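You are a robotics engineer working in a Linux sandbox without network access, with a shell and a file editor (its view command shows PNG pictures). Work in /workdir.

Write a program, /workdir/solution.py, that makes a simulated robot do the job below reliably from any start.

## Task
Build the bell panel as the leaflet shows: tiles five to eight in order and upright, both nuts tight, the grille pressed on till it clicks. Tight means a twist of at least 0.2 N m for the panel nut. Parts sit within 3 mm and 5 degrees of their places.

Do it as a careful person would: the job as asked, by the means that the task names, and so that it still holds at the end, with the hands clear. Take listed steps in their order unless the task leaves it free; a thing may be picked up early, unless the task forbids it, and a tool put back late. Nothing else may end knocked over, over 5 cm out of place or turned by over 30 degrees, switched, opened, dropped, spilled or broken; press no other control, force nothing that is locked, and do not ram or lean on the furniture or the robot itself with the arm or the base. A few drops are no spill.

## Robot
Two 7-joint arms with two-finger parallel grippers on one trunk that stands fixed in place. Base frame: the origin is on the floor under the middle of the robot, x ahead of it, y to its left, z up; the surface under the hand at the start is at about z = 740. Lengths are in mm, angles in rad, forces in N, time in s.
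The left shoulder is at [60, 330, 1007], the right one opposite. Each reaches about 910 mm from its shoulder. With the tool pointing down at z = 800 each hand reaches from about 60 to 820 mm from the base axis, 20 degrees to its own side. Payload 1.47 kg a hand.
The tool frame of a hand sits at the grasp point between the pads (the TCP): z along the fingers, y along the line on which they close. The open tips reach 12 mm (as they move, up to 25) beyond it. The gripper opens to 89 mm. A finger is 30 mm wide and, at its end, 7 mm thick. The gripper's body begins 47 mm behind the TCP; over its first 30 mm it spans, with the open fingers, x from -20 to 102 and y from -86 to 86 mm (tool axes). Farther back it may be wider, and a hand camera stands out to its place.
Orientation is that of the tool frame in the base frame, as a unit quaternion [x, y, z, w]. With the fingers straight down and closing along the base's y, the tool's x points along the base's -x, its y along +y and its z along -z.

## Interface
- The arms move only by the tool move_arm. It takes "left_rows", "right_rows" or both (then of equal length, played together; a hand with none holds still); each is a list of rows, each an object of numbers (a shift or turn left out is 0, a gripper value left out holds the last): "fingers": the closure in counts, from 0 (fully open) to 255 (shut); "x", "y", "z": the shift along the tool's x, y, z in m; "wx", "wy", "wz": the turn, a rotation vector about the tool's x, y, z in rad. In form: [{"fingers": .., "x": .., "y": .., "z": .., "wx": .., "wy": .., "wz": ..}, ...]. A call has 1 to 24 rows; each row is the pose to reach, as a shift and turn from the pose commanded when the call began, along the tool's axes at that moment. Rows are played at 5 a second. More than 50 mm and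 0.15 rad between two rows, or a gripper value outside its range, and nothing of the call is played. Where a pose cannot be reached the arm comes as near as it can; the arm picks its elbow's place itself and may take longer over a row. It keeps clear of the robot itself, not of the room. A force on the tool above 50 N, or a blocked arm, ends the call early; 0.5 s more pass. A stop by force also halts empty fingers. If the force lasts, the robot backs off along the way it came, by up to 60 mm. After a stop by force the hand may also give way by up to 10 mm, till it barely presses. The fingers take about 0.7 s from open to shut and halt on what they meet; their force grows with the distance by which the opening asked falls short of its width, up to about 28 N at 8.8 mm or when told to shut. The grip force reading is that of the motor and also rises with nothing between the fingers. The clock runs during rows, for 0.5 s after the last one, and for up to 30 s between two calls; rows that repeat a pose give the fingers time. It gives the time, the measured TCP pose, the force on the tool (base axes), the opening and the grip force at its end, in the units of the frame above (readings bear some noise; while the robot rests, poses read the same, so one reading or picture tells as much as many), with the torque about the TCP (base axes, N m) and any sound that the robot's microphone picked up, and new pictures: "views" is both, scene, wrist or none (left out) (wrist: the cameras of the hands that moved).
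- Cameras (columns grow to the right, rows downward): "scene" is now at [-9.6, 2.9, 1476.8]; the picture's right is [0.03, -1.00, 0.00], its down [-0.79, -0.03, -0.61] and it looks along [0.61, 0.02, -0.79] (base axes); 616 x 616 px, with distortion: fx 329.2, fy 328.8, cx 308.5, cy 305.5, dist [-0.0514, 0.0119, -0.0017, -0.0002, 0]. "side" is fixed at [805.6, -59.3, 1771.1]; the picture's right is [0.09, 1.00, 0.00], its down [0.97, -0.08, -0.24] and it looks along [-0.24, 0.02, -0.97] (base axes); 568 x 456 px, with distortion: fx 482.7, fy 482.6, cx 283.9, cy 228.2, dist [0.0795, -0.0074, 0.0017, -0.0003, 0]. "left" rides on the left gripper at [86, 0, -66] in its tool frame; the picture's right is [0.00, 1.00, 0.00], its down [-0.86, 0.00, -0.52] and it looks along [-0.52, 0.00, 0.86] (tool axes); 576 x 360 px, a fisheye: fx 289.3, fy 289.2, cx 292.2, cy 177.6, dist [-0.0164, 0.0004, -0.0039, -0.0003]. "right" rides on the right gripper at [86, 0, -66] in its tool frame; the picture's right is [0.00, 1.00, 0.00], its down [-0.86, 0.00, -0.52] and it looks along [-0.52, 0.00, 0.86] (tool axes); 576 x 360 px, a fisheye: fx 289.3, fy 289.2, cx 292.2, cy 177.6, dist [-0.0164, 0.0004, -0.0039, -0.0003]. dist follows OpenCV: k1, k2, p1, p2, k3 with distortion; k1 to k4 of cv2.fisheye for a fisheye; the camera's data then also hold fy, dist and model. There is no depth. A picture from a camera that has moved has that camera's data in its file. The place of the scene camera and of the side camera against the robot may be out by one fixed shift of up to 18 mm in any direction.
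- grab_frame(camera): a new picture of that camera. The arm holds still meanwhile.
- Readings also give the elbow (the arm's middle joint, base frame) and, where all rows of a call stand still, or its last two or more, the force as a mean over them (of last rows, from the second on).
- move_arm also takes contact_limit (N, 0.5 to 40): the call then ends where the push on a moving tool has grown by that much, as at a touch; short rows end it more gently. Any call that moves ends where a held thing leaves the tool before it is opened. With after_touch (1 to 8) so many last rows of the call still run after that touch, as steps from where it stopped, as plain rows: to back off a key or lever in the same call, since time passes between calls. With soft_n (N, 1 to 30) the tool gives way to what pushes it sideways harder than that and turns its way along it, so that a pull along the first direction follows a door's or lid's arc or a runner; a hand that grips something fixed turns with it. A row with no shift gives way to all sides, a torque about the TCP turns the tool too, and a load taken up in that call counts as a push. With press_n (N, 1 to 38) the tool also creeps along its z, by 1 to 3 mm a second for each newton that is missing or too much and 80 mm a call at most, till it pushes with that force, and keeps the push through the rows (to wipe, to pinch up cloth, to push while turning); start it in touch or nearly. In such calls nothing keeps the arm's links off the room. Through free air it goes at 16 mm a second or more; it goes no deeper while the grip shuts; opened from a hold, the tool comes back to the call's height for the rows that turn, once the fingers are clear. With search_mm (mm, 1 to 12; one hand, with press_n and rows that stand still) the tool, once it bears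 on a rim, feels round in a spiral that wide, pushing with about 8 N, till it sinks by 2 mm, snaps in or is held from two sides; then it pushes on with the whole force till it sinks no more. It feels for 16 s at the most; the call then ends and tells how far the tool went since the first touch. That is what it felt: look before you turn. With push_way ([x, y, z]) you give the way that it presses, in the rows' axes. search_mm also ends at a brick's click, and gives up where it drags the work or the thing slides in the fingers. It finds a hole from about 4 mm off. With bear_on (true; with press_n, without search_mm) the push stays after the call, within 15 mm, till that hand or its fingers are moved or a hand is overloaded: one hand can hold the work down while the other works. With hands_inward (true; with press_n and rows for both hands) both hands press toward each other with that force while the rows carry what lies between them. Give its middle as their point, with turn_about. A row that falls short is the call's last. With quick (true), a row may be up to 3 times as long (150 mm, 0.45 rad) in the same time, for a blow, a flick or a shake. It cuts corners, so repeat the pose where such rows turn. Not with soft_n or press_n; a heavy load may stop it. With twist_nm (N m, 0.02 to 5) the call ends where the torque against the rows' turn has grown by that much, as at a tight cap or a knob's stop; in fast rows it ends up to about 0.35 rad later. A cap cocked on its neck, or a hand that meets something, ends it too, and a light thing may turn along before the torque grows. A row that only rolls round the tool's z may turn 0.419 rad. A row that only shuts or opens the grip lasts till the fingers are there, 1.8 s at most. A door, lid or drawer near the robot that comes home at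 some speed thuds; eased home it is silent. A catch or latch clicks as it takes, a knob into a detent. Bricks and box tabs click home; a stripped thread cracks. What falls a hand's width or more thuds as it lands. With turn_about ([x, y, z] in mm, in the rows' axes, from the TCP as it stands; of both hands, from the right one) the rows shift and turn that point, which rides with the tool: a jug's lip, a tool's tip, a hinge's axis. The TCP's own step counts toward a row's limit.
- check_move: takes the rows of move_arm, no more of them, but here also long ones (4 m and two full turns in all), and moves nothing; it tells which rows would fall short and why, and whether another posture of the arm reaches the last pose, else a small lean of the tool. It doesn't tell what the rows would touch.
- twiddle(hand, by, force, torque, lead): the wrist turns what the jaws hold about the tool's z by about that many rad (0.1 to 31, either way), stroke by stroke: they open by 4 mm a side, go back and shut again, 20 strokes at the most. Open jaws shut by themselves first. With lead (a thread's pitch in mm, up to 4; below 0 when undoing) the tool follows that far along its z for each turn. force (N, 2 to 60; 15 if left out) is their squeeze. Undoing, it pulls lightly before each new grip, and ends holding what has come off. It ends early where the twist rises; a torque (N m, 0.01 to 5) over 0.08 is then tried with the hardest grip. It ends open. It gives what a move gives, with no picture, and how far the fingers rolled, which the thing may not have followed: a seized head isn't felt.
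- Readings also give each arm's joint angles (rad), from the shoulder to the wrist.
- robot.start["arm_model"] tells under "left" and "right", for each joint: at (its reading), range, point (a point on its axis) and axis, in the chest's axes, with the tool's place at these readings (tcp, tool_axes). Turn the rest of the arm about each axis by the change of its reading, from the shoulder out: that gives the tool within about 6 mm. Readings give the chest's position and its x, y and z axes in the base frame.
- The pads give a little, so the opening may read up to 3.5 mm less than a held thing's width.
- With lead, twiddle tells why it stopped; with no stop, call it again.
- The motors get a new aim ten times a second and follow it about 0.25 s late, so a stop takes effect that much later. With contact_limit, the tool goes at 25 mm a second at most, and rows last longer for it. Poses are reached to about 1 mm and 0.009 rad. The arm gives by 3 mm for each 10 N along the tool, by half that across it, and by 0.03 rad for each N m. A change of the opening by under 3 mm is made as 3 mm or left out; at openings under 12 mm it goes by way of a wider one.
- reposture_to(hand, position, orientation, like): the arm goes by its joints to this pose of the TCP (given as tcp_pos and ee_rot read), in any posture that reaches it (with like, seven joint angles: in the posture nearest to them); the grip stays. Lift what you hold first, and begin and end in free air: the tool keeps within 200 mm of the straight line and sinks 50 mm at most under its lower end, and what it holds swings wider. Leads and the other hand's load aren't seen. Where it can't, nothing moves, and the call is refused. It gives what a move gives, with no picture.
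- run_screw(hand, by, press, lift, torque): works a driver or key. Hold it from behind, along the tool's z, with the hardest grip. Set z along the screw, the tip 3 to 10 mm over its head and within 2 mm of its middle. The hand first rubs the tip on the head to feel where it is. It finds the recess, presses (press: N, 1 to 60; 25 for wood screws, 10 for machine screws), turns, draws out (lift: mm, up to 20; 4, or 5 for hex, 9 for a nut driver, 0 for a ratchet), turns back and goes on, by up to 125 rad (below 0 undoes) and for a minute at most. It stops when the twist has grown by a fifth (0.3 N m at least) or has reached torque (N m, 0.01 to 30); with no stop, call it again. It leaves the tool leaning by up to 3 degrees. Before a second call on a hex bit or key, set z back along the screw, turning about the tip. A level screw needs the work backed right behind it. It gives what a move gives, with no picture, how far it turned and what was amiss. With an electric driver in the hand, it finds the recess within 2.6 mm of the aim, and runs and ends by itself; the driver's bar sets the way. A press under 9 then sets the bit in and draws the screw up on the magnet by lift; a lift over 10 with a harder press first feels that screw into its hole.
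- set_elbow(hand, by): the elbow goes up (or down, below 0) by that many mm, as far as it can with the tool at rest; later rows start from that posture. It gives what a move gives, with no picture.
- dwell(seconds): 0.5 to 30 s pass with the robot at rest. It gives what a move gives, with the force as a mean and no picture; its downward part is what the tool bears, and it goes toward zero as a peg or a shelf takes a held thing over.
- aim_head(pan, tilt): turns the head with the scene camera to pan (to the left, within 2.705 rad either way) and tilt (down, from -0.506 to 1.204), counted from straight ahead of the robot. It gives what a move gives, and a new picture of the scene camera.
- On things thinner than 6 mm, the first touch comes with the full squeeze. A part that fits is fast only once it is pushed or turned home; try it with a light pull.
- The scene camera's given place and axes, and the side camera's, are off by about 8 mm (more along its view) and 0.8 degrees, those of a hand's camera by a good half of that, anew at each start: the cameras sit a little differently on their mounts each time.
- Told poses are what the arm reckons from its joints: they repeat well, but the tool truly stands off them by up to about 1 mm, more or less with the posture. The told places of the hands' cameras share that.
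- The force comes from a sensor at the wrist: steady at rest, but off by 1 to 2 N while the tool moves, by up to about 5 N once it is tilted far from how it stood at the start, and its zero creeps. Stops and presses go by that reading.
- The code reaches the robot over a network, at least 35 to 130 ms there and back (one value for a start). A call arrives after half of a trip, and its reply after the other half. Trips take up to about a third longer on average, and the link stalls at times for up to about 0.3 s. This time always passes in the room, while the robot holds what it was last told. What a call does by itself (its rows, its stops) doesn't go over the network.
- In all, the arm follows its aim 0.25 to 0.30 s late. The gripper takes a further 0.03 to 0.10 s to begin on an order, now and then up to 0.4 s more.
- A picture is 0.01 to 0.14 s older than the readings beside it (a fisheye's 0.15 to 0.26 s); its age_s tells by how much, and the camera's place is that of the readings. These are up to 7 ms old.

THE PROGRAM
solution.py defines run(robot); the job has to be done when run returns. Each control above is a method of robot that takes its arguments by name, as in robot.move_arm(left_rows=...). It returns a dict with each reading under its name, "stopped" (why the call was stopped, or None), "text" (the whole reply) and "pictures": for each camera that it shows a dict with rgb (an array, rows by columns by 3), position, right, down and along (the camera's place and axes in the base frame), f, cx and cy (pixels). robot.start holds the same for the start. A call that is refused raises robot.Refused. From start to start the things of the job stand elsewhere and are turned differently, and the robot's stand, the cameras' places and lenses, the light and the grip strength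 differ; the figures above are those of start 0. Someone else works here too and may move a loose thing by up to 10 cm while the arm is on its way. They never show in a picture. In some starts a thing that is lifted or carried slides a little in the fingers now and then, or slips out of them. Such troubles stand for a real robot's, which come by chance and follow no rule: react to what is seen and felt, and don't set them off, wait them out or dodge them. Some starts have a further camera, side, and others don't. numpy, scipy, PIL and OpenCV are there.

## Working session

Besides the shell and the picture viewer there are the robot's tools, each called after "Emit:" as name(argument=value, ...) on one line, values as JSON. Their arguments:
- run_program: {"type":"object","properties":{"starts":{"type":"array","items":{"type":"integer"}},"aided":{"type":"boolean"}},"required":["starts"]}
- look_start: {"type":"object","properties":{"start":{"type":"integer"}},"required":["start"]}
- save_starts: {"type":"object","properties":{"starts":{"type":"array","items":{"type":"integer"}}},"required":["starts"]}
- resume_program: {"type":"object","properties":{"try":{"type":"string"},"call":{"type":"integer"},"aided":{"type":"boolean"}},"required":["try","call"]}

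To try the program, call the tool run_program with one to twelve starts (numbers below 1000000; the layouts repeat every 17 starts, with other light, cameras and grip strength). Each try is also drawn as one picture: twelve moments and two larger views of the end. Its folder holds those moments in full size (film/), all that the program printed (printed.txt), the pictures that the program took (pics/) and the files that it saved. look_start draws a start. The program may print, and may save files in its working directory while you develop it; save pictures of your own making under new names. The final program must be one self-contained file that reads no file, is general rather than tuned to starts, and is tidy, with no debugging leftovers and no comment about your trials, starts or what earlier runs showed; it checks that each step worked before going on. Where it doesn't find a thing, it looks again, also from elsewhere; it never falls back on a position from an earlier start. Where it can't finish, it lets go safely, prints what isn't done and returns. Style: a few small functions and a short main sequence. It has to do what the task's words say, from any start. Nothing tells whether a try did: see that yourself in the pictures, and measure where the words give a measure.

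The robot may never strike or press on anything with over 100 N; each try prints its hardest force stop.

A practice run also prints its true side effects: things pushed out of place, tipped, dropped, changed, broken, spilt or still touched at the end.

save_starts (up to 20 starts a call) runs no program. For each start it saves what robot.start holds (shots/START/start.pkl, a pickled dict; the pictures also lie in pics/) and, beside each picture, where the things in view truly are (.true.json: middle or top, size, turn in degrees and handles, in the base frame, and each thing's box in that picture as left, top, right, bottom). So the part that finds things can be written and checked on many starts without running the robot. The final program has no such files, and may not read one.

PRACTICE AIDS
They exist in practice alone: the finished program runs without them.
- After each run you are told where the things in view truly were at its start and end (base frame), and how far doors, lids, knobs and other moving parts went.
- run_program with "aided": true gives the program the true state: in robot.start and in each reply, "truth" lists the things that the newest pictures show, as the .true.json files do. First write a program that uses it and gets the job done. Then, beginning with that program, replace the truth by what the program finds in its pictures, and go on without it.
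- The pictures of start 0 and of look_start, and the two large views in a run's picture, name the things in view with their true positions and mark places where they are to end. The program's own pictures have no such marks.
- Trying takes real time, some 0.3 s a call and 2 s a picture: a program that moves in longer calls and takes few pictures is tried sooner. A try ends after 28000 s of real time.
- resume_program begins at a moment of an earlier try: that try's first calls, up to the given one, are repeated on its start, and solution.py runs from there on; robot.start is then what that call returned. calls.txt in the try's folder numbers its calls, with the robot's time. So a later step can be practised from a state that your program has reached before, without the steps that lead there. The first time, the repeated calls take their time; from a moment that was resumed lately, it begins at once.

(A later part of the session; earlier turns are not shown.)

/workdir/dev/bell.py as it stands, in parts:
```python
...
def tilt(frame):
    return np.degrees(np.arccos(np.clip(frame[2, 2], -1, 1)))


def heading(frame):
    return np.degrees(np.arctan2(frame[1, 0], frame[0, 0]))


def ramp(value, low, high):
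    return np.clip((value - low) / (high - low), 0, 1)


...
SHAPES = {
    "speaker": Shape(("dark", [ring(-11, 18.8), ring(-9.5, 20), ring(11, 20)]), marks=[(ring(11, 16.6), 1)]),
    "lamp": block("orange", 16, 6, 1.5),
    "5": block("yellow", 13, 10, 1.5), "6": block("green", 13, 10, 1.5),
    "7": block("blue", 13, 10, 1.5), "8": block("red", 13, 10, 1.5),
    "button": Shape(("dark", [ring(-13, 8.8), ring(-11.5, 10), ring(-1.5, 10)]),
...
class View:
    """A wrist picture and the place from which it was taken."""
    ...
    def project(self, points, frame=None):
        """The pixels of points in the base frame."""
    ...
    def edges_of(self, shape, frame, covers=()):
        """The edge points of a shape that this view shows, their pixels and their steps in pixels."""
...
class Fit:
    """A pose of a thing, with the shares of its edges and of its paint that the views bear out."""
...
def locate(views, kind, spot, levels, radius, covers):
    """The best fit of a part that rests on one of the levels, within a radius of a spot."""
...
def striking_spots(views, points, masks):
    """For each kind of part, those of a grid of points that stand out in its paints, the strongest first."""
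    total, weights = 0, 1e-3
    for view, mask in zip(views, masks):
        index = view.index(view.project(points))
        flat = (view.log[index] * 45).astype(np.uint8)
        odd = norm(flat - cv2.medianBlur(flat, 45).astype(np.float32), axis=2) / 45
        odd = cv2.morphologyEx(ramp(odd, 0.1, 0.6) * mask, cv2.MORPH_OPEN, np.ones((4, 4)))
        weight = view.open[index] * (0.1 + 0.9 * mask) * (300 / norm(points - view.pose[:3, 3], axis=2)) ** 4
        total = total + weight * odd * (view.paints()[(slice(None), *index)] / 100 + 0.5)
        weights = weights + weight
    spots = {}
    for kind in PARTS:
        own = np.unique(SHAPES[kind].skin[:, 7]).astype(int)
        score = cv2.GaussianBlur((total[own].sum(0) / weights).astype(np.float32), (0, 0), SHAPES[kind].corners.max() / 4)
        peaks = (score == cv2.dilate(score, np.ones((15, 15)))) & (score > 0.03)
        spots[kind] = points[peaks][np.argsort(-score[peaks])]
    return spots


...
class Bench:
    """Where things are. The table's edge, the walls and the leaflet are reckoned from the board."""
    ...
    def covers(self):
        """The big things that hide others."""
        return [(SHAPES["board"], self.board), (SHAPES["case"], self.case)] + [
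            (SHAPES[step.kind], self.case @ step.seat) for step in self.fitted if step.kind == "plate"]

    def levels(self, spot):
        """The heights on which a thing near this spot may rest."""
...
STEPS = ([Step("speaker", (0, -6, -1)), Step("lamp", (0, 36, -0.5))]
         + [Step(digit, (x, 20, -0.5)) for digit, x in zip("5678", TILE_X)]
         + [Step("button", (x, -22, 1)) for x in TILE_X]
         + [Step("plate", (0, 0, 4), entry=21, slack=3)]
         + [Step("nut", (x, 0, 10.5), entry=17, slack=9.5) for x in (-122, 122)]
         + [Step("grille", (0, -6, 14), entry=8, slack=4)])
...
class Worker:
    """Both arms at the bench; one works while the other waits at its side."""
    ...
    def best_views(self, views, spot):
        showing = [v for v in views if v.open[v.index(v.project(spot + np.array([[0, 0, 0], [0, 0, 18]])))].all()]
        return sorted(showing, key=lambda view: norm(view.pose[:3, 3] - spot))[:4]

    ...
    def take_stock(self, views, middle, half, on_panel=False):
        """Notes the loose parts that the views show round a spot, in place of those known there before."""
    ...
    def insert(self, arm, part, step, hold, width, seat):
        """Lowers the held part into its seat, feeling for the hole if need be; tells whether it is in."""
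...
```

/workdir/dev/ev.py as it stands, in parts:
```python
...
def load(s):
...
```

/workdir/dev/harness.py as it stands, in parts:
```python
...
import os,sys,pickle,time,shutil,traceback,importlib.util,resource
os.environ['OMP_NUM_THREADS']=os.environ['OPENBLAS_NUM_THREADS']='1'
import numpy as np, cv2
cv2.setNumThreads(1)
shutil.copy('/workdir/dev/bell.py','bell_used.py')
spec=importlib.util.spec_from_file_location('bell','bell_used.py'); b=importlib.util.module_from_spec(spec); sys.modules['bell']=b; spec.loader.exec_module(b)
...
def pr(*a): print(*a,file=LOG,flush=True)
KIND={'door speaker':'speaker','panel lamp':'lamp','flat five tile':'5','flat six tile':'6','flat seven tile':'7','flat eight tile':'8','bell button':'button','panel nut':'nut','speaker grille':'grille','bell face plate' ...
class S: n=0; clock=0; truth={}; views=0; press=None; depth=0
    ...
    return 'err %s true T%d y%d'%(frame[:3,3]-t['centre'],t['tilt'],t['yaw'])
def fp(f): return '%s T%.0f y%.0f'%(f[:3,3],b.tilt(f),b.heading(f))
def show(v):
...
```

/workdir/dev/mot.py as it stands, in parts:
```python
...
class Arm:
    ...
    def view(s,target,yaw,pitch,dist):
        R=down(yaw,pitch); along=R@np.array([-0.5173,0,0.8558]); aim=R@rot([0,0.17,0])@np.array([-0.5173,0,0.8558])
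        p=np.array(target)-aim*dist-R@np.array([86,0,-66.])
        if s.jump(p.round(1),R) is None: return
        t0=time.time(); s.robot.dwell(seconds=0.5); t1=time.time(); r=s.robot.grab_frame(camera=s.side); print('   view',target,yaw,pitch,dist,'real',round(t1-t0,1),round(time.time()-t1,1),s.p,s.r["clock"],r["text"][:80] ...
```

```bash
cd /workdir && grep -v '^ *\.' runs/013_start17/log.txt | cut -c1-230 | head -150
```

```text
< look_round ([519.1 314.1 752. ], 950, left) (v2, v3, v4, v5)
< look_round ([529.8 114.2 752. ], 950, left) (v6, v7, v8, v9)
< look_round ([583.5   1.1 776. ], 860, left) (v10, v11, v12, v13)
< look_round ([ 521.3 -325.9  752. ], 950, right) (v14, v15, v16, v17)
< look_round ([ 530.6 -125.8  752. ], 950, right) (v18, v19, v20, v21)
< look_round ([584.6  -0.7 776. ], 860, right) (v22, v23, v24, v25)
< find_plate ((v2, v3, v4, v5, v6, v7 ..24)) <plate [434.5  -0.5 764. ] T0 y-90 e0.64 p0.90 err [-0.5 -0.5 -4. ] true T0 y-90>
< take_stock ((v2, v3, v4, v5, v6, v7 ..24), [529.5  -4.8 752. ], (230, 470)) None cpu20
case [585.   -0.2 776. ] T0 y-90 err [ 0.  -0.2  2. ] true T0 y-90 board [529.5  -4.8 752. ] T0 y-0 plate [434.5  -0.5 764. ] T0 y-90
left [-0.7 -3.8 -8.5] [-4.6 -4.3  4.5] [118.3 118.  107. ]
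right [-2.5  1.2  4. ] [-3.1  4.4  4.8] [136.7 134.  118.6]
   <lamp [ 633.9 -380.2  748.8] T3 y165 e0.70 p0.77 err [-0.1 -1.2 -3.2] true T0 y165>
   <5 [382.7 342.4 763.5] T0 y141 e0.71 p0.95 err [-0.3 -0.6  0.5] true T0 y142>
   <6 [496.6 211.6 763.5] T0 y33 e0.75 p0.84 err [-0.4 -0.4  0.5] true T0 y34>
   <7 [671.8  -8.4 763.5] T0 y56 e0.76 p1.00 err [-0.2 -0.4  0.5] true T0 y57>
   <8 [445.6 165.2 763.5] T0 y83 e0.90 p0.98 err [-0.4 -0.8  0.5] true T0 y83>
   <speaker [ 629.  -231.8  763. ] T0 y-56 e0.61 p0.86 err [ 0.  -0.8  0. ] true T0 y46>
=== step 0 speaker at call 56, clock 97, real 131, cpu 29, rss 335
> inspect (step-speaker, None)
  < look_round ([ 629.  -231.8  763. ], 832) (v26, v27, v28, v29)
< inspect  <speaker [ 629.1 -231.4  763. ] T0 y-1 e0.64 p0.60 err [ 0.1 -0.4  0. ] true T0 y46>
< plan_fitting (<speaker [ 629.1 -231.4  763. ] T0 y-1 e0.64 p0.60 err [ 0.1 -0.4  0. ] true T0 y46>, step-speaker) (right, [ 0.   0.  28.1] T180 y-90, 40, [579.   -0.2 775. ] T0 y-0)
> pick (right, <speaker [ 629.1 -231.4  763. ] T0 y-1 e0.64 p0.60 err [ 0.1 -0.4  0. ] true T0 y46>, [ 0.   0.  28.1] T180 y-90, 40)
< pick  [-0.  -0.  28.2] T180 y-90
> insert (right, <speaker [ 629.1 -231.4  763. ] T0 y-1 e0.64 p0.60 err [  0.1  -0.4 -58. ] true T0 y46>, step-speaker, [-0.  -0.  28.2] T180 y-90, 40, [579.   -0.2 775. ] T0 y-0)
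  < aim_at (right, <speaker [ 629.1 -231.4  763. ] T0 y-1 e0.64 p0.60 err [  50.1 -231.4  -58. ] true T0 y47>, [-0.  -0.  28.2] T180 y-90, [579.   -0.2 775. ] T0 y-0) ([-0.  -0.  28.2] T180 y-90, [579.1  -0.  775. ] T0 y-0)
< insert  True
< seated ((v31), step-speaker) True
=== step 1 lamp at call 81, clock 164, real 182, cpu 30, rss 335
> inspect (step-lamp, None)
  < look_round ([ 633.9 -380.2  748.8], 832) (v32, v33, v34, v35)
  < right_way_up ((v32, v33, v34, v35), <lamp [ 634.  -379.1  751.5] T0 y165 e0.70 p0.61 err [-0.  -0.1 -0.5] true T0 y165>) None
< inspect  <lamp [ 634.  -379.1  751.5] T0 y165 e0.70 p0.61 err [-0.  -0.1 -0.5] true T0 y165>
< plan_fitting (<lamp [ 634.  -379.1  751.5] T0 y165 e0.70 p0.61 err [-0.  -0.1 -0.5] true T0 y165>, step-lamp) (right, [ 0.   0.  29.6] T180 y180, 12, [621.   -0.3 775.5] T0 y90)
> pick (right, <lamp [ 634.  -379.1  751.5] T0 y165 e0.70 p0.61 err [-0.  -0.1 -0.5] true T0 y165>, [ 0.   0.  29.6] T180 y180, 12)
< pick  [ 0.2  0.  29. ] T180 y180
> insert (right, <lamp [ 634.  -379.1  751.5] T0 y165 e0.70 p0.61 err [ -0.   -0.1 -69.5] true T0 y164>, step-lamp, [ 0.2  0.  29. ] T180 y180, 12, [621.   -0.3 775.5] T0 y90)
  < aim_at (right, <lamp [ 634.  -379.1  751.5] T0 y165 e0.70 p0.61 err [  13.  -378.1  -69.5] true T0 y90>, [ 0.2  0.  29. ] T180 y180, [621.   -0.3 775.5] T0 y90) ([ 0.2 -0.  29.4] T179 y-180, [620.9   0.  775.5] T0 y90)
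< insert  True
< seated ((v37), step-lamp) True
=== step 2 5 at call 107, clock 208, real 223, cpu 32, rss 335
> inspect (step-5, None)
  < look_round ([382.7 342.4 763.5], 832) (v38, v39, v40, v41)
    < digit_match ((v38, v39, v40, v41), 5, [383.1 342.8 763.5] T0 y141) 0.82
    < digit_match ((v38, v39, v40, v41), 5, [383.1 342.8 763.5] T0 y-39) 0.55
    < digit_match ((v38, v39, v40, v41), 5, [383.1 342.8 763.5] T180 y141) 0.00
    < digit_match ((v38, v39, v40, v41), 5, [383.1 342.8 763.5] T180 y-39) 0.00
  < right_way_up ((v38, v39, v40, v41), <5 [383.1 342.8 763.5] T0 y141 e0.82 p0.92 err [ 0.1 -0.2  0.5] true T0 y142>) None
< inspect  <5 [383.1 342.8 763.5] T0 y141 e0.82 p0.92 err [ 0.1 -0.2  0.5] true T0 y142>
< plan_fitting (<5 [383.1 342.8 763.5] T0 y141 e0.82 p0.92 err [ 0.1 -0.2  0.5] true T0 y142>, step-5) (left, [ 0.   0.  29.7] T180 y180, 20, [605.2  89.7 775.5] T0 y-90)
> pick (left, <5 [383.1 342.8 763.5] T0 y141 e0.82 p0.92 err [ 0.1 -0.2  0.5] true T0 y142>, [ 0.   0.  29.7] T180 y180, 20)
< pick  [-0.1  0.  29.7] T180 y180
> insert (left, <5 [383.1 342.8 763.5] T0 y141 e0.82 p0.92 err [  1.1  -0.2 -58.5] true T0 y141>, step-5, [-0.1  0.  29.7] T180 y180, 20, [605.2  89.7 775.5] T0 y-90)
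  < aim_at (left, <5 [383.1 342.8 763.5] T0 y141 e0.82 p0.92 err [-221.9  252.8  -57.5] true T0 y-90>, [-0.1  0.  29.7] T180 y180, [605.2  89.7 775.5] T0 y-90) ([-0.1 -0.  29.7] T180 y180, [604.9  89.3 775.5] T0 y-90)
< insert  True
  < digit_match ((v43), 5, [605.5  89.1 775.9] T0 y-90) 0.81
  < digit_match ((v43), 5, [605.5  89.1 775.9] T0 y90) 0.53
< seated ((v43), step-5) True
=== step 3 6 at call 134, clock 259, real 272, cpu 33, rss 335
> inspect (step-6, None)
  < look_round ([496.6 211.6 763.5], 832) (v44, v45, v46, v47)
    < digit_match ((v44, v45, v46, v47), 6, [497.  211.5 763.5] T0 y33) 0.87
    < digit_match ((v44, v45, v46, v47), 6, [497.  211.5 763.5] T0 y-147) 0.67
    < digit_match ((v44, v45, v46, v47), 6, [497.  211.5 763.5] T180 y33) 0.00
    < digit_match ((v44, v45, v46, v47), 6, [497.  211.5 763.5] T180 y-147) 0.00
  < right_way_up ((v44, v45, v46, v47), <6 [497.  211.5 763.5] T0 y33 e0.77 p0.90 err [-0.  -0.5  0.5] true T0 y34>) None
< inspect  <6 [497.  211.5 763.5] T0 y33 e0.77 p0.90 err [-0.  -0.5  0.5] true T0 y34>
< plan_fitting (<6 [497.  211.5 763.5] T0 y33 e0.77 p0.90 err [-0.  -0.5  0.5] true T0 y34>, step-6) (left, [ 0.   0.  29.7] T180 y180, 20, [605.1  51.7 775.5] T0 y-90)
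> pick (left, <6 [497.  211.5 763.5] T0 y33 e0.77 p0.90 err [-0.  -0.5  0.5] true T0 y34>, [ 0.   0.  29.7] T180 y180, 20)
< pick  [-0.4  0.  29.6] T180 y180
> insert (left, <6 [497.  211.5 763.5] T0 y33 e0.77 p0.90 err [ -1.   -0.5 -58.5] true T0 y33>, step-6, [-0.4  0.  29.6] T180 y180, 20, [605.1  51.7 775.5] T0 y-90)
  < aim_at (left, <6 [497.  211.5 763.5] T0 y33 e0.77 p0.90 err [-108.   159.5  -58.5] true T0 y-90>, [-0.4  0.  29.6] T180 y180, [605.1  51.7 775.5] T0 y-90) ([-0.4 -0.  29.6] T180 y-180, [604.9  51.5 775.5] T0 y-90)
< insert  True
  < digit_match ((v49), 6, [605.2  51.1 775.9] T0 y-90) 0.85
  < digit_match ((v49), 6, [605.2  51.1 775.9] T0 y90) 0.66
< seated ((v49), step-6) True
=== step 4 7 at call 158, clock 300, real 312, cpu 34, rss 335
> inspect (step-7, None)
  < look_round ([671.8  -8.4 763.5], 832) (v50, v51, v52, v53)
    < digit_match ((v50, v51, v52, v53), 7, [672.1  -7.9 763.5] T0 y56) 0.89
    < digit_match ((v50, v51, v52, v53), 7, [672.1  -7.9 763.5] T0 y-124) 0.75
    < digit_match ((v50, v51, v52, v53), 7, [672.1  -7.9 763.5] T180 y56) 0.00
    < digit_match ((v50, v51, v52, v53), 7, [672.1  -7.9 763.5] T180 y-124) 0.00
  < right_way_up ((v50, v51, v52, v53), <7 [672.1  -7.9 763.5] T0 y56 e0.71 p0.98 err [0.1 0.1 0.5] true T0 y56>) None
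< inspect  <7 [672.1  -7.9 763.5] T0 y56 e0.71 p0.98 err [0.1 0.1 0.5] true T0 y56>
< plan_fitting (<7 [672.1  -7.9 763.5] T0 y56 e0.71 p0.98 err [0.1 0.1 0.5] true T0 y56>, step-7) (right, [ 0.   0.  29.7] T180 y-0, 20, [604.9 -52.3 775.5] T0 y-90)
> pick (right, <7 [672.1  -7.9 763.5] T0 y56 e0.71 p0.98 err [0.1 0.1 0.5] true T0 y56>, [ 0.   0.  29.7] T180 y-0, 20)
< pick  [ 0.4 -0.  29.2] T180 y-0
> insert (right, <7 [672.1  -7.9 763.5] T0 y56 e0.71 p0.98 err [  1.1   0.1 -58.5] true T0 y56>, step-7, [ 0.4 -0.  29.2] T180 y-0, 20, [604.9 -52.3 775.5] T0 y-90)
  < aim_at (right, <7 [672.1  -7.9 763.5] T0 y56 e0.71 p0.98 err [ 68.1  44.1 -58.5] true T1 y-90>, [ 0.4 -0.  29.2] T180 y-0, [604.9 -52.3 775.5] T0 y-90) ([ 0.4 -0.  29.2] T180 y-0, [605.2 -52.2 775.5] T0 y-90)
< insert  True
  < digit_match ((v55), 7, [605.3 -51.5 775.9] T0 y-90) 0.85
  < digit_match ((v55), 7, [605.3 -51.5 775.9] T0 y90) 0.76
< seated ((v55), step-7) True
=== step 5 8 at call 184, clock 352, real 360, cpu 36, rss 335
> inspect (step-8, None)
  < look_round ([445.6 165.2 763.5], 832) (v56, v57, v58, v59)
    < digit_match ((v56, v57, v58, v59), 8, [445.8 165.6 763.5] T0 y83) 0.82
    < digit_match ((v56, v57, v58, v59), 8, [445.8 165.6 763.5] T0 y-97) 0.57
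    < digit_match ((v56, v57, v58, v59), 8, [445.8 165.6 763.5] T180 y83) 0.00
    < digit_match ((v56, v57, v58, v59), 8, [445.8 165.6 763.5] T180 y-97) 0.00
  < right_way_up ((v56, v57, v58, v59), <8 [445.8 165.6 763.5] T0 y83 e0.87 p0.95 err [-0.2 -0.4  0.5] true T0 y83>) None
< inspect  <8 [445.8 165.6 763.5] T0 y83 e0.87 p0.95 err [-0.2 -0.4  0.5] true T0 y83>
< plan_fitting (<8 [445.8 165.6 763.5] T0 y83 e0.87 p0.95 err [-0.2 -0.4  0.5] true T0 y83>, step-8) (left, [ 0.   0.  29.7] T180 y180, 20, [604.9 -90.3 775.5] T0 y-90)
> pick (left, <8 [445.8 165.6 763.5] T0 y83 e0.87 p0.95 err [-0.2 -0.4  0.5] true T0 y83>, [ 0.   0.  29.7] T180 y180, 20)
< pick  [-0.5  0.  29.7] T180 y180
> insert (left, <8 [445.8 165.6 763.5] T0 y83 e0.87 p0.95 err [  0.8  -0.4 -58.5] true T0 y83>, step-8, [-0.5  0.  29.7] T180 y180, 20, [604.9 -90.3 775.5] T0 y-90)
  < aim_at (left, <8 [445.8 165.6 763.5] T0 y83 e0.87 p0.95 err [-160.2  255.6  -55.5] true T0 y-90>, [-0.5  0.  29.7] T180 y180, [604.9 -90.3 775.5] T0 y-90) ([ 0.3  0.  31.1] T180 y180, [604.7 -90.2 775.5] T0 y-90)
< insert  True
  < digit_match ((v61), 8, [605.2 -90.9 776.1] T0 y-90) 0.81
  < digit_match ((v61), 8, [605.2 -90.9 776.1] T0 y90) 0.57
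< seated ((v61), step-8) True
=== step 6 button at call 208, clock 401, real 402, cpu 37, rss 335
> inspect (step-button, None)
  > search (button, None)
    < look_round ([519.5 315.2 752. ], 950, left) (v62, v63, v64, v65)
    < look_round ([529.5 115.2 752. ], 950, left) (v66, v67, v68, v69)
    < look_round ([ 519.5 -324.8  752. ], 950, right) (v70, v71, v72, v73)
    < look_round ([ 529.5 -124.8  752. ], 950, right) (v74, v75, v76, v77)
    < take_stock ((v62, v63, v64, v65, v66, v67 ..16), [529.5  -4.8 752. ], (250, 500), False) None cpu11
    < take_stock ((v62, v63, v64, v65, v66, v67 ..16), [529.5  -4.8 752. ], (250, 500), True) None cpu23
  < search  None cpu34
  < look_round ([ 627.7 -114.4  765. ], 833.00) (v78, v79, v80, v81)
  < look_round ([ 627.7 -114.4  765. ], 900) (v82, v83, v84, v85)
  < take_stock ((v82, v83, v84, v85), [ 627.7 -114.4  765. ], (130, 130)) None cpu5
  < look_round ([426.7 381.6 749.2], 832) (v86, v87, v88, v89)
< inspect  <button [427.3 382.2 749.6] T88 y178 e0.76 p0.95 err [ 0.3  0.2 -0.4] true T90 y178> cpu41
< plan_fitting (<button [427.3 382.2 749.6] T88 y178 e0.76 p0.95 err [ 0.3  0.2 -0.4] true T90 y178>, step-button) None
< plan_shifting (<button [427.3 382.2 749.6] T88 y178 e0.76 p0.95 err [ 0.3  0.2 -0.4] true T90 y178>, step-button) (left, [-2.  19.9 10.4] T107 y-84, 20.00, [ 0.   0.  13.8] T6 y0)
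> pick (left, <button [427.3 382.2 749.6] T88 y178 e0.76 p0.95 err [ 0.3  0.2 -0.4] true T90 y178>, [-2.  19.9 10.4] T107 y-84, 20.00)
< pick  [-1.9 19.4 10.8] T107 y-84
> set_down (left, <button [427.3 382.2 749.6] T88 y178 e0.76 p0.95 err [  0.3   0.2 -71.4] true T90 y178>, step-button, [-1.9 19.4 10.8] T107 y-84, 20.00, [ 0.   0.  13.8] T6 y0)
  #289 reposture_to REFUSED it found no way there; nothing moved
  #291 reposture_to REFUSED it found no way there; nothing moved
  #293 reposture_to REFUSED it found no way there; nothing moved
  > lose (left, <button [427.3 382.2 749.6] T88 y178 e0.76 p0.95 err [-30.7  79.2 -15.4] true T0 y-175>, [-1.9 19.4 10.8] T107 y-84, 33.00)
  < lose  None
< set_down  None
> inspect (step-button, [427.3 382.2 749.6])
  < look_round ([469.4 273.6 765.8], 833.76) (v90, v91, v92, v93)
< inspect  <button [469.5 271.7 765. ] T0 y1 e0.75 p0.98 err [-0.5 -0.3 -0. ] true T0 y-163>
< plan_fitting (<button [469.5 271.7 765. ] T0 y1 e0.75 p0.98 err [-0.5 -0.3 -0. ] true T0 y-163>, step-button) (left, [ 0.   0.  28.1] T180 y-135, 16, [563.2  89.8 777. ] T0 y-0)
> pick (left, <button [469.5 271.7 765. ] T0 y1 e0.75 p0.98 err [-0.5 -0.3 -0. ] true T0 y-163>, [ 0.   0.  28.1] T180 y-135, 16)
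< pick  [-0.3 -0.3 28. ] T180 y-135
> insert (left, <button [469.5 271.7 765. ] T0 y1 e0.75 p0.98 err [ 11.5 -31.3  -0. ] true T0 y-175>, step-button, [-0.3 -0.3 28. ] T180 y-135, 16, [563.2  89.8 777. ] T0 y-0)
  < aim_at (left, <button [469.5 271.7 765. ] T0 y1 e0.75 p0.98 err [ 11.5 -31.3  -0. ] true T0 y-175>, [-0.3 -0.3 28. ] T180 y-135, [563.2  89.8 777. ] T0 y-0) ([-0.3 -0.3 28. ] T180 y-135, [562.8  89.6 777. ] T0 y0)
< insert  True
< seated ((v95), step-button) True
=== step 7 button at call 321, clock 624, real 628, cpu 81, rss 335
> inspect (step-button, None)
```

View /workdir/runs/013_start21/film.png

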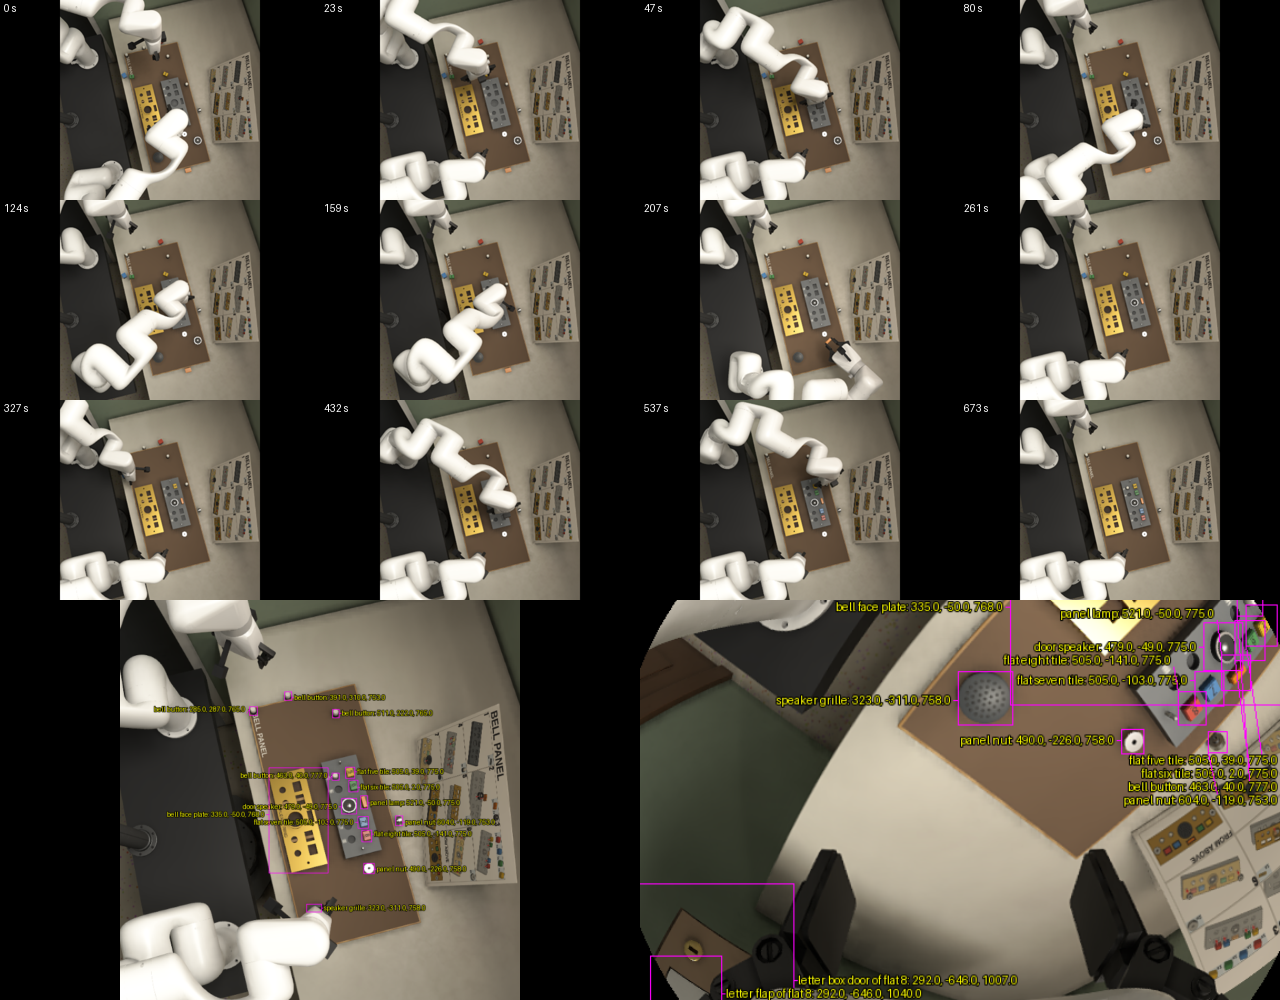

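```bash
cd /workdir && cat > dev/off.py <<'EOF'
"""Offline replay helpers."""
import os; os.environ['OMP_NUM_THREADS']=os.environ['OPENBLAS_NUM_THREADS']='1'
import sys,pickle,time,glob; sys.path.insert(0,'/workdir/dev')
import bell as b
from bell import *
cv2.setNumThreads(1)
np.set_printoptions(precision=1,suppress=True,linewidth=200)
KIND={'door speaker':'speaker','panel lamp':'lamp','flat five tile':'5','flat six tile':'6','flat seven tile':'7','flat eight tile':'8','bell button':'button','panel nut':'nut','speaker grille':'grille','bell face plate':'plate','bell panel case':'case','brown work board':'board'}
class Rb:
    class Refused(Exception): pass
def worker(run,state='00'):
    Rb.start=pickle.load(open('/workdir/shots/0/start.pkl','rb')); w=Worker(Rb); w.run=run
    d=pickle.load(open(f'/workdir/runs/{run}/state_{state}.pkl','rb')); B=d['bench']
    w.bench=Bench(B['board'],B['case']); w.bench.plate=B['plate']; w.bench.loose=[Fit([],k,p) for k,p in B['loose']]; w.bench.fitted=[STEPS[i] for i in B['fitted']]
    for a in w.arms: a.camera.mount,a.camera.white=d['cams'][a.side]
    w.waiting=d['waiting']; return w
def views(w,numbers):
    out=[]
    for n in numbers:
        d=pickle.load(open(f'/workdir/runs/{w.run}/views/{n:03d}.pkl','rb')); p=d['pic']; p['rgb']=cv2.imdecode(p['rgb'],1)
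        v=View(p,w.arms[d['side']=='right'].camera,d['tool'],d['opening']); v.truth=d['truth']; v.number=n; v.side=d['side']; out.append(v)
    return out
def truth(V):
    T={}
    for v in V:
        for t in v.truth:
            if 'centre' in t: T[t['name'],tuple(np.round(np.array(t['centre'])/4))]=dict(t,kind=KIND[t['name']])
    return list(T.values())
def fp(f): return '%s T%.0f y%.0f'%(f[:3,3],tilt(f),heading(f))
def show(f,T=()):
    s='<%s %s e%.2f p%.2f q%.2f'%(f.kind,fp(f.pose),f.edges,f.paint,f.quality)
    if T:
        t=min(T,key=lambda t:norm(f.place-t['centre'])); s+=' | %s %s T%d'%(t['kind'],f.place-t['centre'],t['tilt'])
    return s+'>'
def draw(views,items,out,half=None,zoom=2,cols=4,dots=True):
    ims=[]
    for v in views:
        im=cv2.resize(v.picture['rgb'][:,:,::-1],None,fx=zoom,fy=zoom,interpolation=cv2.INTER_CUBIC)
        for k,f in items if dots else []:
            for u in v.edges_of(SHAPES[k],f)[1]: cv2.circle(im,tuple(((u+.5)*zoom-.5).round().astype(int).tolist()),1,(255,0,255),-1)
        if half:
            u=v.project(items[0][1][None,:3,3])[0]*zoom; im=cv2.getRectSubPix(im,(int(2*half*zoom),)*2,tuple(map(float,u)))
        ims.append(im[::-1,::-1])
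    while len(ims)%cols: ims.append(ims[0]*0)
    im=np.vstack([np.hstack(ims[i:i+cols]) for i in range(0,len(ims),cols)])
    if out: cv2.imwrite(out,im)
    return im
EOF
cat > /tmp/d.py <<'EOF'
import sys; sys.path.insert(0,'/workdir/dev')
from off import *
w=worker('013_start17'); V=views(w,range(2,26)); T=truth(V)
ss=b.striking_spots
def ss2(v,p,m):
    r=ss(v,p,m)
    for k in ('grille','button','nut'): print(k,len(r[k]),r[k][:8,:2].tolist())
    return r
b.striking_spots=ss2
lo=b.locate
def lo2(*a):
    r=lo(*a); print('   ',a[2],[v.number for v in a[0]],a[3],show(r,T)); return r
b.locate=lo2
w.take_stock(V,w.bench.board[:3,3],(230,470))
EOF
python3 /tmp/d.py; grep -v '^ *\.' runs/013_start17/log.txt | cut -c1-230 | tail -12
```

```text
grille 14 [[625.4556120467262, -224.8414424494643], [521.4556120467262, -216.8414424494643], [431.4556120467262, 371.1585575505357], [643.4556120467262, 233.1585575505357], [527.4556120467262, 271.1585575505357], [661.4556120467262, -6.841442449464296], [461.4556120467262, 299.1585575505357], [487.4556120467262, 33.158557550535704]]
button 45 [[359.4556120467262, -278.8414424494643], [361.4556120467262, -174.8414424494643], [361.4556120467262, -220.8414424494643], [359.4556120467262, 173.1585575505357], [363.4556120467262, 69.1585575505357], [627.4556120467262, -218.8414424494643], [353.4556120467262, 287.1585575505357], [363.4556120467262, -84.8414424494643]]
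nut 41 [[359.4556120467262, -278.8414424494643], [361.4556120467262, -174.8414424494643], [361.4556120467262, -220.8414424494643], [359.4556120467262, 173.1585575505357], [363.4556120467262, 69.1585575505357], [353.4556120467262, 287.1585575505357], [363.4556120467262, -84.8414424494643], [427.4556120467262, -248.8414424494643]]
    [ 633.5 -378.8  760. ] [15, 17, 14, 22] [740.0, 752.0] <lamp [ 633.9 -380.2  748.8] T3 y165 e0.70 p0.80 q0.70 | lamp [-0.1 -1.2 -3.2] T0>
    [379.5 347.2 760. ] [2, 4, 3, 9] [740.0, 752.0] <5 [382.7 342.4 763.5] T0 y141 e0.71 p0.96 q0.71 | 5 [-0.3 -0.6  0.5] T0>
    [497.5 211.2 760. ] [6, 2, 3, 10] [752.0] <6 [496.6 211.6 763.5] T0 y33 e0.75 p0.81 q0.75 | 6 [-0.4 -0.4  0.5] T0>
    [669.5 -10.8 760. ] [24, 12, 11, 23] [740.0, 752.0] <7 [671.8  -8.4 763.5] T0 y56 e0.76 p1.00 q0.76 | 7 [-0.2 -0.4  0.5] T0>
    [447.5 165.2 760. ] [10, 6, 9, 3] [752.0] <8 [445.6 165.2 763.5] T0 y83 e0.90 p0.99 q0.90 | 8 [-0.4 -0.8  0.5] T0>
    [ 625.5 -224.8  760. ] [18, 10, 16, 12] [752.0] <grille [ 627.6 -234.   762.3] T8 y58 e0.44 p0.49 q0.28 | speaker [-1.4 -3.  -0.7] T0>
    [ 521.5 -216.8  760. ] [18, 10, 15, 14] [752.0] <grille [ 518.7 -206.9  758. ] T0 y3 e0.73 p0.61 q0.67 | grille [-0.3 -0.9  0. ] T0>
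    [431.5 371.2 760. ] [5, 2, 4, 3] [740.0, 752.0] <grille [437.  357.4 768.9] T89 y180 e0.34 p0.19 q0.00 | button [ 10.  -24.6  18.9] T90>
    [643.5 233.2 760. ] [24, 6, 4, 22] [752.0] <grille [643.7 242.  778.7] T92 y-78 e0.31 p0.09 q0.00 | button [-2.3  3.  13.7] T0>
    [527.5 271.2 760. ] [3, 2, 4, 5] [752.0] <grille [515.4 272.1 781.5] T90 y-138 e0.20 p0.04 q0.00 | button [-10.6  -4.9  16.5] T0>
    [ 625.5 -220.8  760. ] [18, 10, 12, 16] [752.0] <speaker [ 629.  -231.8  763. ] T0 y-25 e0.61 p0.73 q0.61 | speaker [ 0.  -0.8  0. ] T0>
    [431.5 371.2 760. ] [5, 2, 4, 3] [740.0, 752.0] <speaker [431.9 366.7 761.9] T90 y-88 e0.43 p0.26 q0.05 | button [  4.9 -15.3  11.9] T90>
    [643.5 231.2 760. ] [24, 6, 22, 4] [752.0] <speaker [650.  241.  770.7] T91 y101 e0.30 p0.08 q0.00 | button [4.  2.  5.7] T0>
    [527.5 269.2 760. ] [3, 2, 4, 5] [752.0] <speaker [527.3 282.3 771.7] T89 y-39 e0.26 p0.09 q0.00 | button [1.3 5.3 6.7] T0>
    [461.5 297.2 760. ] [2, 5, 3, 4] [752.0] <speaker [456.  313.2 760.5] T178 y-0 e0.25 p0.07 q0.00 | button [-2.  10.2 -4.5] T0>
    [ 359.5 -278.8  760. ] [17, 21, 15, 16] [740.0, 752.0] <button [ 350.5 -259.7  761.3] T111 y90 e0.26 p0.61 q0.24 | nut [-77.5  -9.7   3.3] T0>
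    [ 361.5 -174.8  760. ] [18, 15, 20, 17] [740.0, 752.0] <button [ 365.6 -178.   755.3] T10 y-1 e0.23 p0.59 q0.20 | nut [-62.4  72.   -2.7] T0>
    [ 361.5 -220.8  760. ] [17, 15, 20, 16] [740.0, 752.0] <button [ 350.6 -237.3  762.1] T113 y96 e0.27 p0.70 q0.27 | nut [-77.4  12.7   4.1] T0>
    [359.5 173.2 760. ] [6, 5, 3, 8] [740.0, 752.0] <button [340.3 169.5 760. ] T99 y112 e0.28 p0.67 q0.28 | 8 [-105.7    3.5   -3. ] T0>
    [363.5  69.2 760. ] [23, 25, 6, 8] [740.0, 752.0] <button [368.1  52.7 761.3] T101 y0 e0.32 p0.45 q0.18 | plate [-66.9  52.7  -6.7] T0>
    [353.5 287.2 760. ] [5, 9, 3, 4] [740.0, 752.0] <button [337.5 304.  765.1] T113 y84 e0.32 p0.80 q0.32 | 5 [-45.5 -39.    2.1] T0>
    [363.5 -84.8 760. ] [11, 18, 13, 20] [740.0, 752.0] <button [368.7 -73.3 762.5] T97 y176 e0.32 p0.48 q0.20 | plate [-66.3 -73.3  -5.5] T0>
    [ 427.5 -248.8  760. ] [17, 15, 21, 19] [752.0] <button [ 428.  -251.9  760.2] T94 y60 e0.41 p0.44 q0.22 | nut [ 0.  -1.9  2.2] T0>
    [ 359.5 -278.8  760. ] [17, 21, 15, 16] [740.0, 752.0] <nut [ 368.8 -274.8  755.8] T72 y-90 e0.34 p0.71 q0.34 | nut [-59.2 -24.8  -2.2] T0>
    [ 361.5 -174.8  760. ] [18, 15, 20, 17] [740.0, 752.0] <nut [ 341.5 -175.8  749.6] T46 y-89 e0.24 p0.80 q0.24 | nut [-86.5  74.2  -8.4] T0>
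    [ 361.5 -220.8  760. ] [17, 15, 20, 16] [740.0, 752.0] <nut [ 340.2 -214.8  747.3] T46 y-91 e0.27 p0.80 q0.27 | nut [-87.8  35.2 -10.7] T0>
    [359.5 173.2 760. ] [6, 5, 3, 8] [740.0, 752.0] <nut [338.7 184.3 744.8] T48 y-92 e0.28 p0.81 q0.28 | 8 [-107.3   18.3  -18.2] T0>
    [363.5  69.2 760. ] [23, 25, 6, 8] [740.0, 752.0] <nut [347.2  55.8 757.8] T38 y-89 e0.34 p0.77 q0.34 | plate [-87.8  55.8 -10.2] T0>
    [353.5 287.2 760. ] [5, 9, 3, 4] [740.0, 752.0] <nut [367.  281.1 750.4] T83 y-99 e0.32 p0.67 q0.32 | 5 [-16.  -61.9 -12.6] T0>
    < look_round ([529.5 115.2 752. ], 950, left) (v100, v101, v102, v103)
    < look_round ([ 519.5 -324.8  752. ], 950, right) (v104, v105, v106, v107)
    < look_round ([ 529.5 -124.8  752. ], 950, right) (v108, v109, v110, v111)
    < take_stock ((v96, v97, v98, v99, v100, v101 ..16), [529.5  -4.8 752. ], (250, 500), False) None cpu9
    < take_stock ((v96, v97, v98, v99, v100, v101 ..16), [529.5  -4.8 752. ], (250, 500), True) None cpu20
  < search  None cpu30
  < look_round ([ 627.2 -128.2  766.6], 834.60) (v112, v113, v114, v115)
< inspect  <button [ 623.2 -126.   759.6] T99 y-153 e0.53 p0.66 err [  59.2 -216.   -17.4] true T0 y-164> cpu31
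< plan_fitting (<button [ 623.2 -126.   759.6] T99 y-153 e0.53 p0.66 err [  59.2 -216.   -17.4] true T0 y-164>, step-button) None
< plan_shifting (<button [ 623.2 -126.   759.6] T99 y-153 e0.53 p0.66 err [  59.2 -216.   -17.4] true T0 y-164>, step-button) None
< plan_shifting (<button [ 623.2 -126.   759.6] T99 y-153 e0.53 p0.66 err [  59.2 -216.   -17.4] true T0 y-164>, step-button) None
=== end at call 368, clock 733, real 750, cpu 114, fitted 7
```

```bash
cd /workdir && python3 - <<'EOF'
s=open('dev/bell.py').read()
def rep(a,b,n=1):
    global s
    assert s.count(a)==n,(s.count(a),a)
    s=s.replace(a,b)
rep("""        flat = (view.log[index] * 45).astype(np.uint8)
        odd = norm(flat - cv2.medianBlur(flat, 45).astype(np.float32), axis=2) / 45
        odd = cv2.morphologyEx(ramp(odd, 0.1, 0.6) * mask, cv2.MORPH_OPEN, np.ones((4, 4)))
""","""        flat = cv2.blur(view.log[index], (2, 2))
        odd = np.max([np.minimum(*(norm(cv2.morphologyEx(flat, way, np.ones(line)), axis=2) for line in ((1, 45), (45, 1))))
                      for way in (cv2.MORPH_TOPHAT, cv2.MORPH_BLACKHAT)], axis=0)
        odd = cv2.morphologyEx(ramp(odd, 0.15, 0.6) * mask, cv2.MORPH_OPEN, np.ones((3, 3)))
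""")
open('dev/bell.py','w').write(s)
EOF
cat > /tmp/d.py <<'EOF'
import sys; sys.path.insert(0,'/workdir/dev')
from off import *
ss=b.striking_spots
def ss2(v,p,m):
    r=ss(v,p,m)
    for k in ('grille','speaker','button','nut'):
        def nm(q):
            t=min(T,key=lambda t:norm(q[:2]-t['centre'][:2])); d=norm(q[:2]-t['centre'][:2]); return '%s:%d'%(t['kind'],d) if d<20 else str((q[:2]-w.bench.board[:2,3]).astype(int))
        print(k,len(r[k]),*[nm(q) for q in r[k][:14]])
    return r
b.striking_spots=ss2
for run in sys.argv[1:]:
    w=worker(run); V=views(w,range(2,26)); T=truth(V); t0=time.time()
    w.take_stock(V,w.bench.board[:3,3],(230,470)); print(run,len(w.bench.loose),'%.0fs'%(time.time()-t0))
    for p in w.bench.loose: print('   ',show(p,T))
EOF
python3 /tmp/d.py 013_start17 013_start19 013_start21
```

```text
grille 12 speaker:2 grille:8 button:11 button:6 button:6 7:11 button:5 [208  22] [-198  408] [-196  276] [-80 148] nut:3
speaker 16 speaker:6 button:11 grille:15 [  -8 -177] button:8 button:7 7:11 button:5 [206  20] [-198  408] [-196  276] nut:4 [-78 148] nut:1
button 35 speaker:8 nut:2 button:0 button:9 button:3 button:1 [-138  232] [  -4 -177] nut:2 grille:19 [-138  314] [208  26] 7:12 [-196  406]
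nut 27 speaker:8 nut:1 button:0 button:9 button:0 [-138  232] button:2 nut:2 [-140  314] [  -4 -177] grille:19 [208  28] 7:8 8:5
013_start17 13 19s
    <lamp [ 633.9 -380.2  748.8] T3 y165 e0.70 p0.80 q0.70 | lamp [-0.1 -1.2 -3.2] T0>
    <5 [382.7 342.4 763.5] T0 y141 e0.71 p0.96 q0.71 | 5 [-0.3 -0.6  0.5] T0>
    <6 [496.6 211.6 763.5] T0 y33 e0.75 p0.81 q0.75 | 6 [-0.4 -0.4  0.5] T0>
    <7 [671.7  -8.4 763.5] T0 y56 e0.75 p1.00 q0.75 | 7 [-0.3 -0.4  0.5] T0>
    <8 [445.6 165.2 763.5] T0 y83 e0.90 p0.99 q0.90 | 8 [-0.4 -0.8  0.5] T0>
    <grille [ 518.7 -206.9  758. ] T0 y5 e0.72 p0.61 q0.66 | grille [-0.3 -0.9  0. ] T0>
    <speaker [ 629.  -231.9  763. ] T0 y2 e0.61 p0.66 q0.61 | speaker [ 0.  -0.9  0. ] T0>
    <button [457.4 302.3 765. ] T0 y-0 e0.79 p0.99 q0.79 | button [-0.6 -0.7  0. ] T0>
    <button [426.5 381.6 748.8] T91 y178 e0.78 p0.99 q0.78 | button [-0.5 -0.4 -1.2] T90>
    <button [525.7 276.2 765. ] T0 y-2 e0.76 p0.99 q0.76 | button [-0.3 -0.8 -0. ] T0>
    <button [646.1 238.2 765. ] T0 y-2 e0.72 p0.96 q0.72 | button [ 0.1 -0.8  0. ] T0>
    <nut [387.5 309.3 749.7] T87 y-95 e0.68 p0.66 q0.68 | 5 [  4.5 -33.7 -13.3] T0>
    <nut [752.7  20.  747.4] T45 y95 e0.57 p0.80 q0.57 | 7 [ 80.7  28.  -15.6] T0>
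grille 12 speaker:4 grille:8 button:6 button:5 7:7 button:4 button:5 [170 344] [-194  404] 8:7 nut:3 nut:5
speaker 15 speaker:4 grille:11 button:6 button:5 7:10 button:7 button:4 [170 344] 8:7 [-194  402] nut:3 nut:5 [-140  360] [-78 139]
button 36 speaker:8 grille:14 nut:0 button:1 button:1 button:2 button:3 nut:2 [-138  316] [172 350] 7:11 [-194  400] 8:8 [-136  368]
nut 27 speaker:6 grille:13 nut:0 button:1 [-138  229] button:0 button:2 nut:3 [-138  316] button:2 7:7 6:7 5:17 lamp:7
013_start19 13 16s
    <lamp [ 576.5 -195.2  763.5] T0 y124 e0.77 p0.84 q0.77 | lamp [ 0.5 -0.2  0.5] T0>
    <5 [319.  525.9 751.4] T88 y159 e0.80 p0.95 q0.80 | 5 [-0.  -0.1 -1.6] T90>
    <6 [673.3 490.2 752.4] T93 y8 e0.86 p0.74 q0.86 | 6 [ 1.3 -0.8 -0.6] T90>
    <7 [582.1 335.6 763.5] T0 y133 e0.83 p0.89 q0.83 | 7 [ 0.1 -0.4  0.5] T0>
    <8 [614.1 241.6 763.5] T0 y95 e0.84 p1.00 q0.84 | 8 [ 0.1 -0.4  0.5] T0>
    <grille [ 323.9 -168.1  758. ] T0 y2 e0.84 p0.86 q0.84 | grille [-0.1 -0.1 -0. ] T0>
    <speaker [ 652.1 -131.2  757.1] T24 y97 e0.64 p0.98 q0.64 | speaker [ 0.1  0.8 -0.9] T27>
    <button [516.7 461.3 765. ] T0 y-5 e0.77 p0.93 q0.77 | button [ 0.7 -0.7  0. ] T0>
    <button [490.5 418.4 765. ] T0 y4 e0.74 p0.99 q0.74 | button [ 0.5 -0.6  0. ] T0>
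    <button [606.6 380.4 765. ] T0 y-3 e0.73 p0.90 q0.73 | button [ 0.6 -0.6  0. ] T0>
    <button [343.3 351.5 765. ] T0 y2 e0.72 p0.95 q0.72 | button [ 0.3 -0.5  0. ] T0>
    <nut [ 438.3 -196.7  758.5] T0 y89 e0.67 p0.78 q0.67 | nut [0.3 0.3 0.5] T0>
    <nut [ 465.9 -134.2  761.4] T21 y30 e0.63 p0.80 q0.63 | nut [-0.1  0.8  3.4] T0>
grille 18 speaker:3 grille:8 nut:6 [-196  404] [-196  276] button:4 button:4 button:5 [-196 -247] nut:2 [-194 -125] [-192  150] [ 204 -266] [-196  468]
speaker 19 speaker:7 grille:14 nut:6 [-196  406] button:4 [-196  276] button:4 button:5 [-196 -245] nut:1 [-194 -129] [-192  154] [-196  468] [ 206 -268]
button 31 speaker:10 nut:4 button:1 button:2 button:3 nut:2 [-136  252] grille:18 [-196  406] [ -88 -243] [-194  274] [ 198 -229] [ 204 -266] button:3
nut 29 speaker:5 nut:4 nut:3 [-136  252] button:0 button:2 button:5 grille:18 [-196  406] [ -86 -243] 5:1 [-160  232] [ 200 -231] [ 204 -266]
013_start21 11 17s
    <lamp [ 462.2 -414.6  744.8] T91 y1 e0.83 p0.54 q0.63 | lamp [ 1.2  1.4 -1.2] T90>
    <5 [471.7 122.7 763.5] T0 y140 e0.73 p0.92 q0.73 | 5 [-1.3  0.7  0.5] T0>
    <6 [284.7 154.  763.5] T0 y-9 e0.81 p0.84 q0.81 | 6 [-1.3  0.   0.5] T0>
    <7 [243.6 175.8 750.8] T91 y104 e0.81 p0.87 q0.81 | 7 [-1.4 -0.2  0.8] T90>
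    <8 [493.6 324.1 750.2] T93 y16 e0.90 p0.96 q0.90 | 8 [-0.4  0.1  0.2] T90>
    <grille [ 323.  -310.1  758. ] T0 y-5 e0.79 p0.84 q0.79 | grille [0.  0.9 0. ] T0>
    <button [510.3 222.  765. ] T0 y2 e0.74 p0.94 q0.74 | button [-0.7 -0.   0. ] T0>
    <button [284.2 287.2 765. ] T0 y-1 e0.66 p0.95 q0.66 | button [-0.8  0.2  0. ] T0>
    <button [571.4  37.9 765. ] T0 y-8 e0.64 p0.87 q0.64 | button [-0.6 -0.1  0. ] T0>
    <nut [ 604.6 -118.9  750.8] T90 y91 e0.60 p0.70 q0.60 | nut [ 0.6  0.1 -2.2] T90>
    <nut [ 489.9 -225.   758.5] T0 y118 e0.54 p0.70 q0.54 | nut [-0.1  1.   0.5] T0>
```

```bash
cd /workdir && cat > /tmp/d.py <<'EOF'
import sys; sys.path.insert(0,'/workdir/dev')
from off import *
ims=[]
for run,items in (('013_start17',[('nut',(428,-250)),('nut',(481,-343)),('nut',(387,309)),('nut',(752,20))]),('013_start21',[('nut',(604,-119)),('speaker',(549,-276))])):
    w=worker(run); V=views(w,range(2,26)); T=truth(V)
    for k,p in items:
        p=np.array([*p,760.]); vs=w.best_views(V,p); f=locate(vs,k,p,w.bench.levels(p),16,w.bench.covers()); print(show(f,T))
        ims.append(np.hstack([draw(vs,[(k,f.pose)],None,40,2.5,dots=False),draw(vs,[(k,f.pose)],None,40,2.5)]))
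cv2.imwrite('pics/a.png',np.vstack(ims))
EOF
python3 /tmp/d.py
```

```text
<nut [ 427.2 -249.1  762.4] T25 y6 e0.57 p0.80 q0.57 | nut [-0.8  0.9  4.4] T0>
<nut [ 480.3 -342.6  758.5] T0 y55 e0.57 p0.79 q0.57 | nut [-0.7  0.4  0.5] T0>
<nut [387.6 309.3 749.6] T87 y-95 e0.68 p0.65 q0.68 | 5 [  4.6 -33.7 -13.4] T0>
<nut [767.1  20.  748.8] T44 y89 e0.49 p0.80 q0.49 | 7 [ 95.1  28.  -14.2] T0>
<nut [ 604.5 -118.9  750.9] T89 y90 e0.60 p0.70 q0.60 | nut [ 0.5  0.1 -2.1] T90>
<speaker [ 549.6 -274.1  763. ] T0 y-89 e0.64 p0.55 q0.49 | speaker [0.6 1.9 0. ] T0>
```

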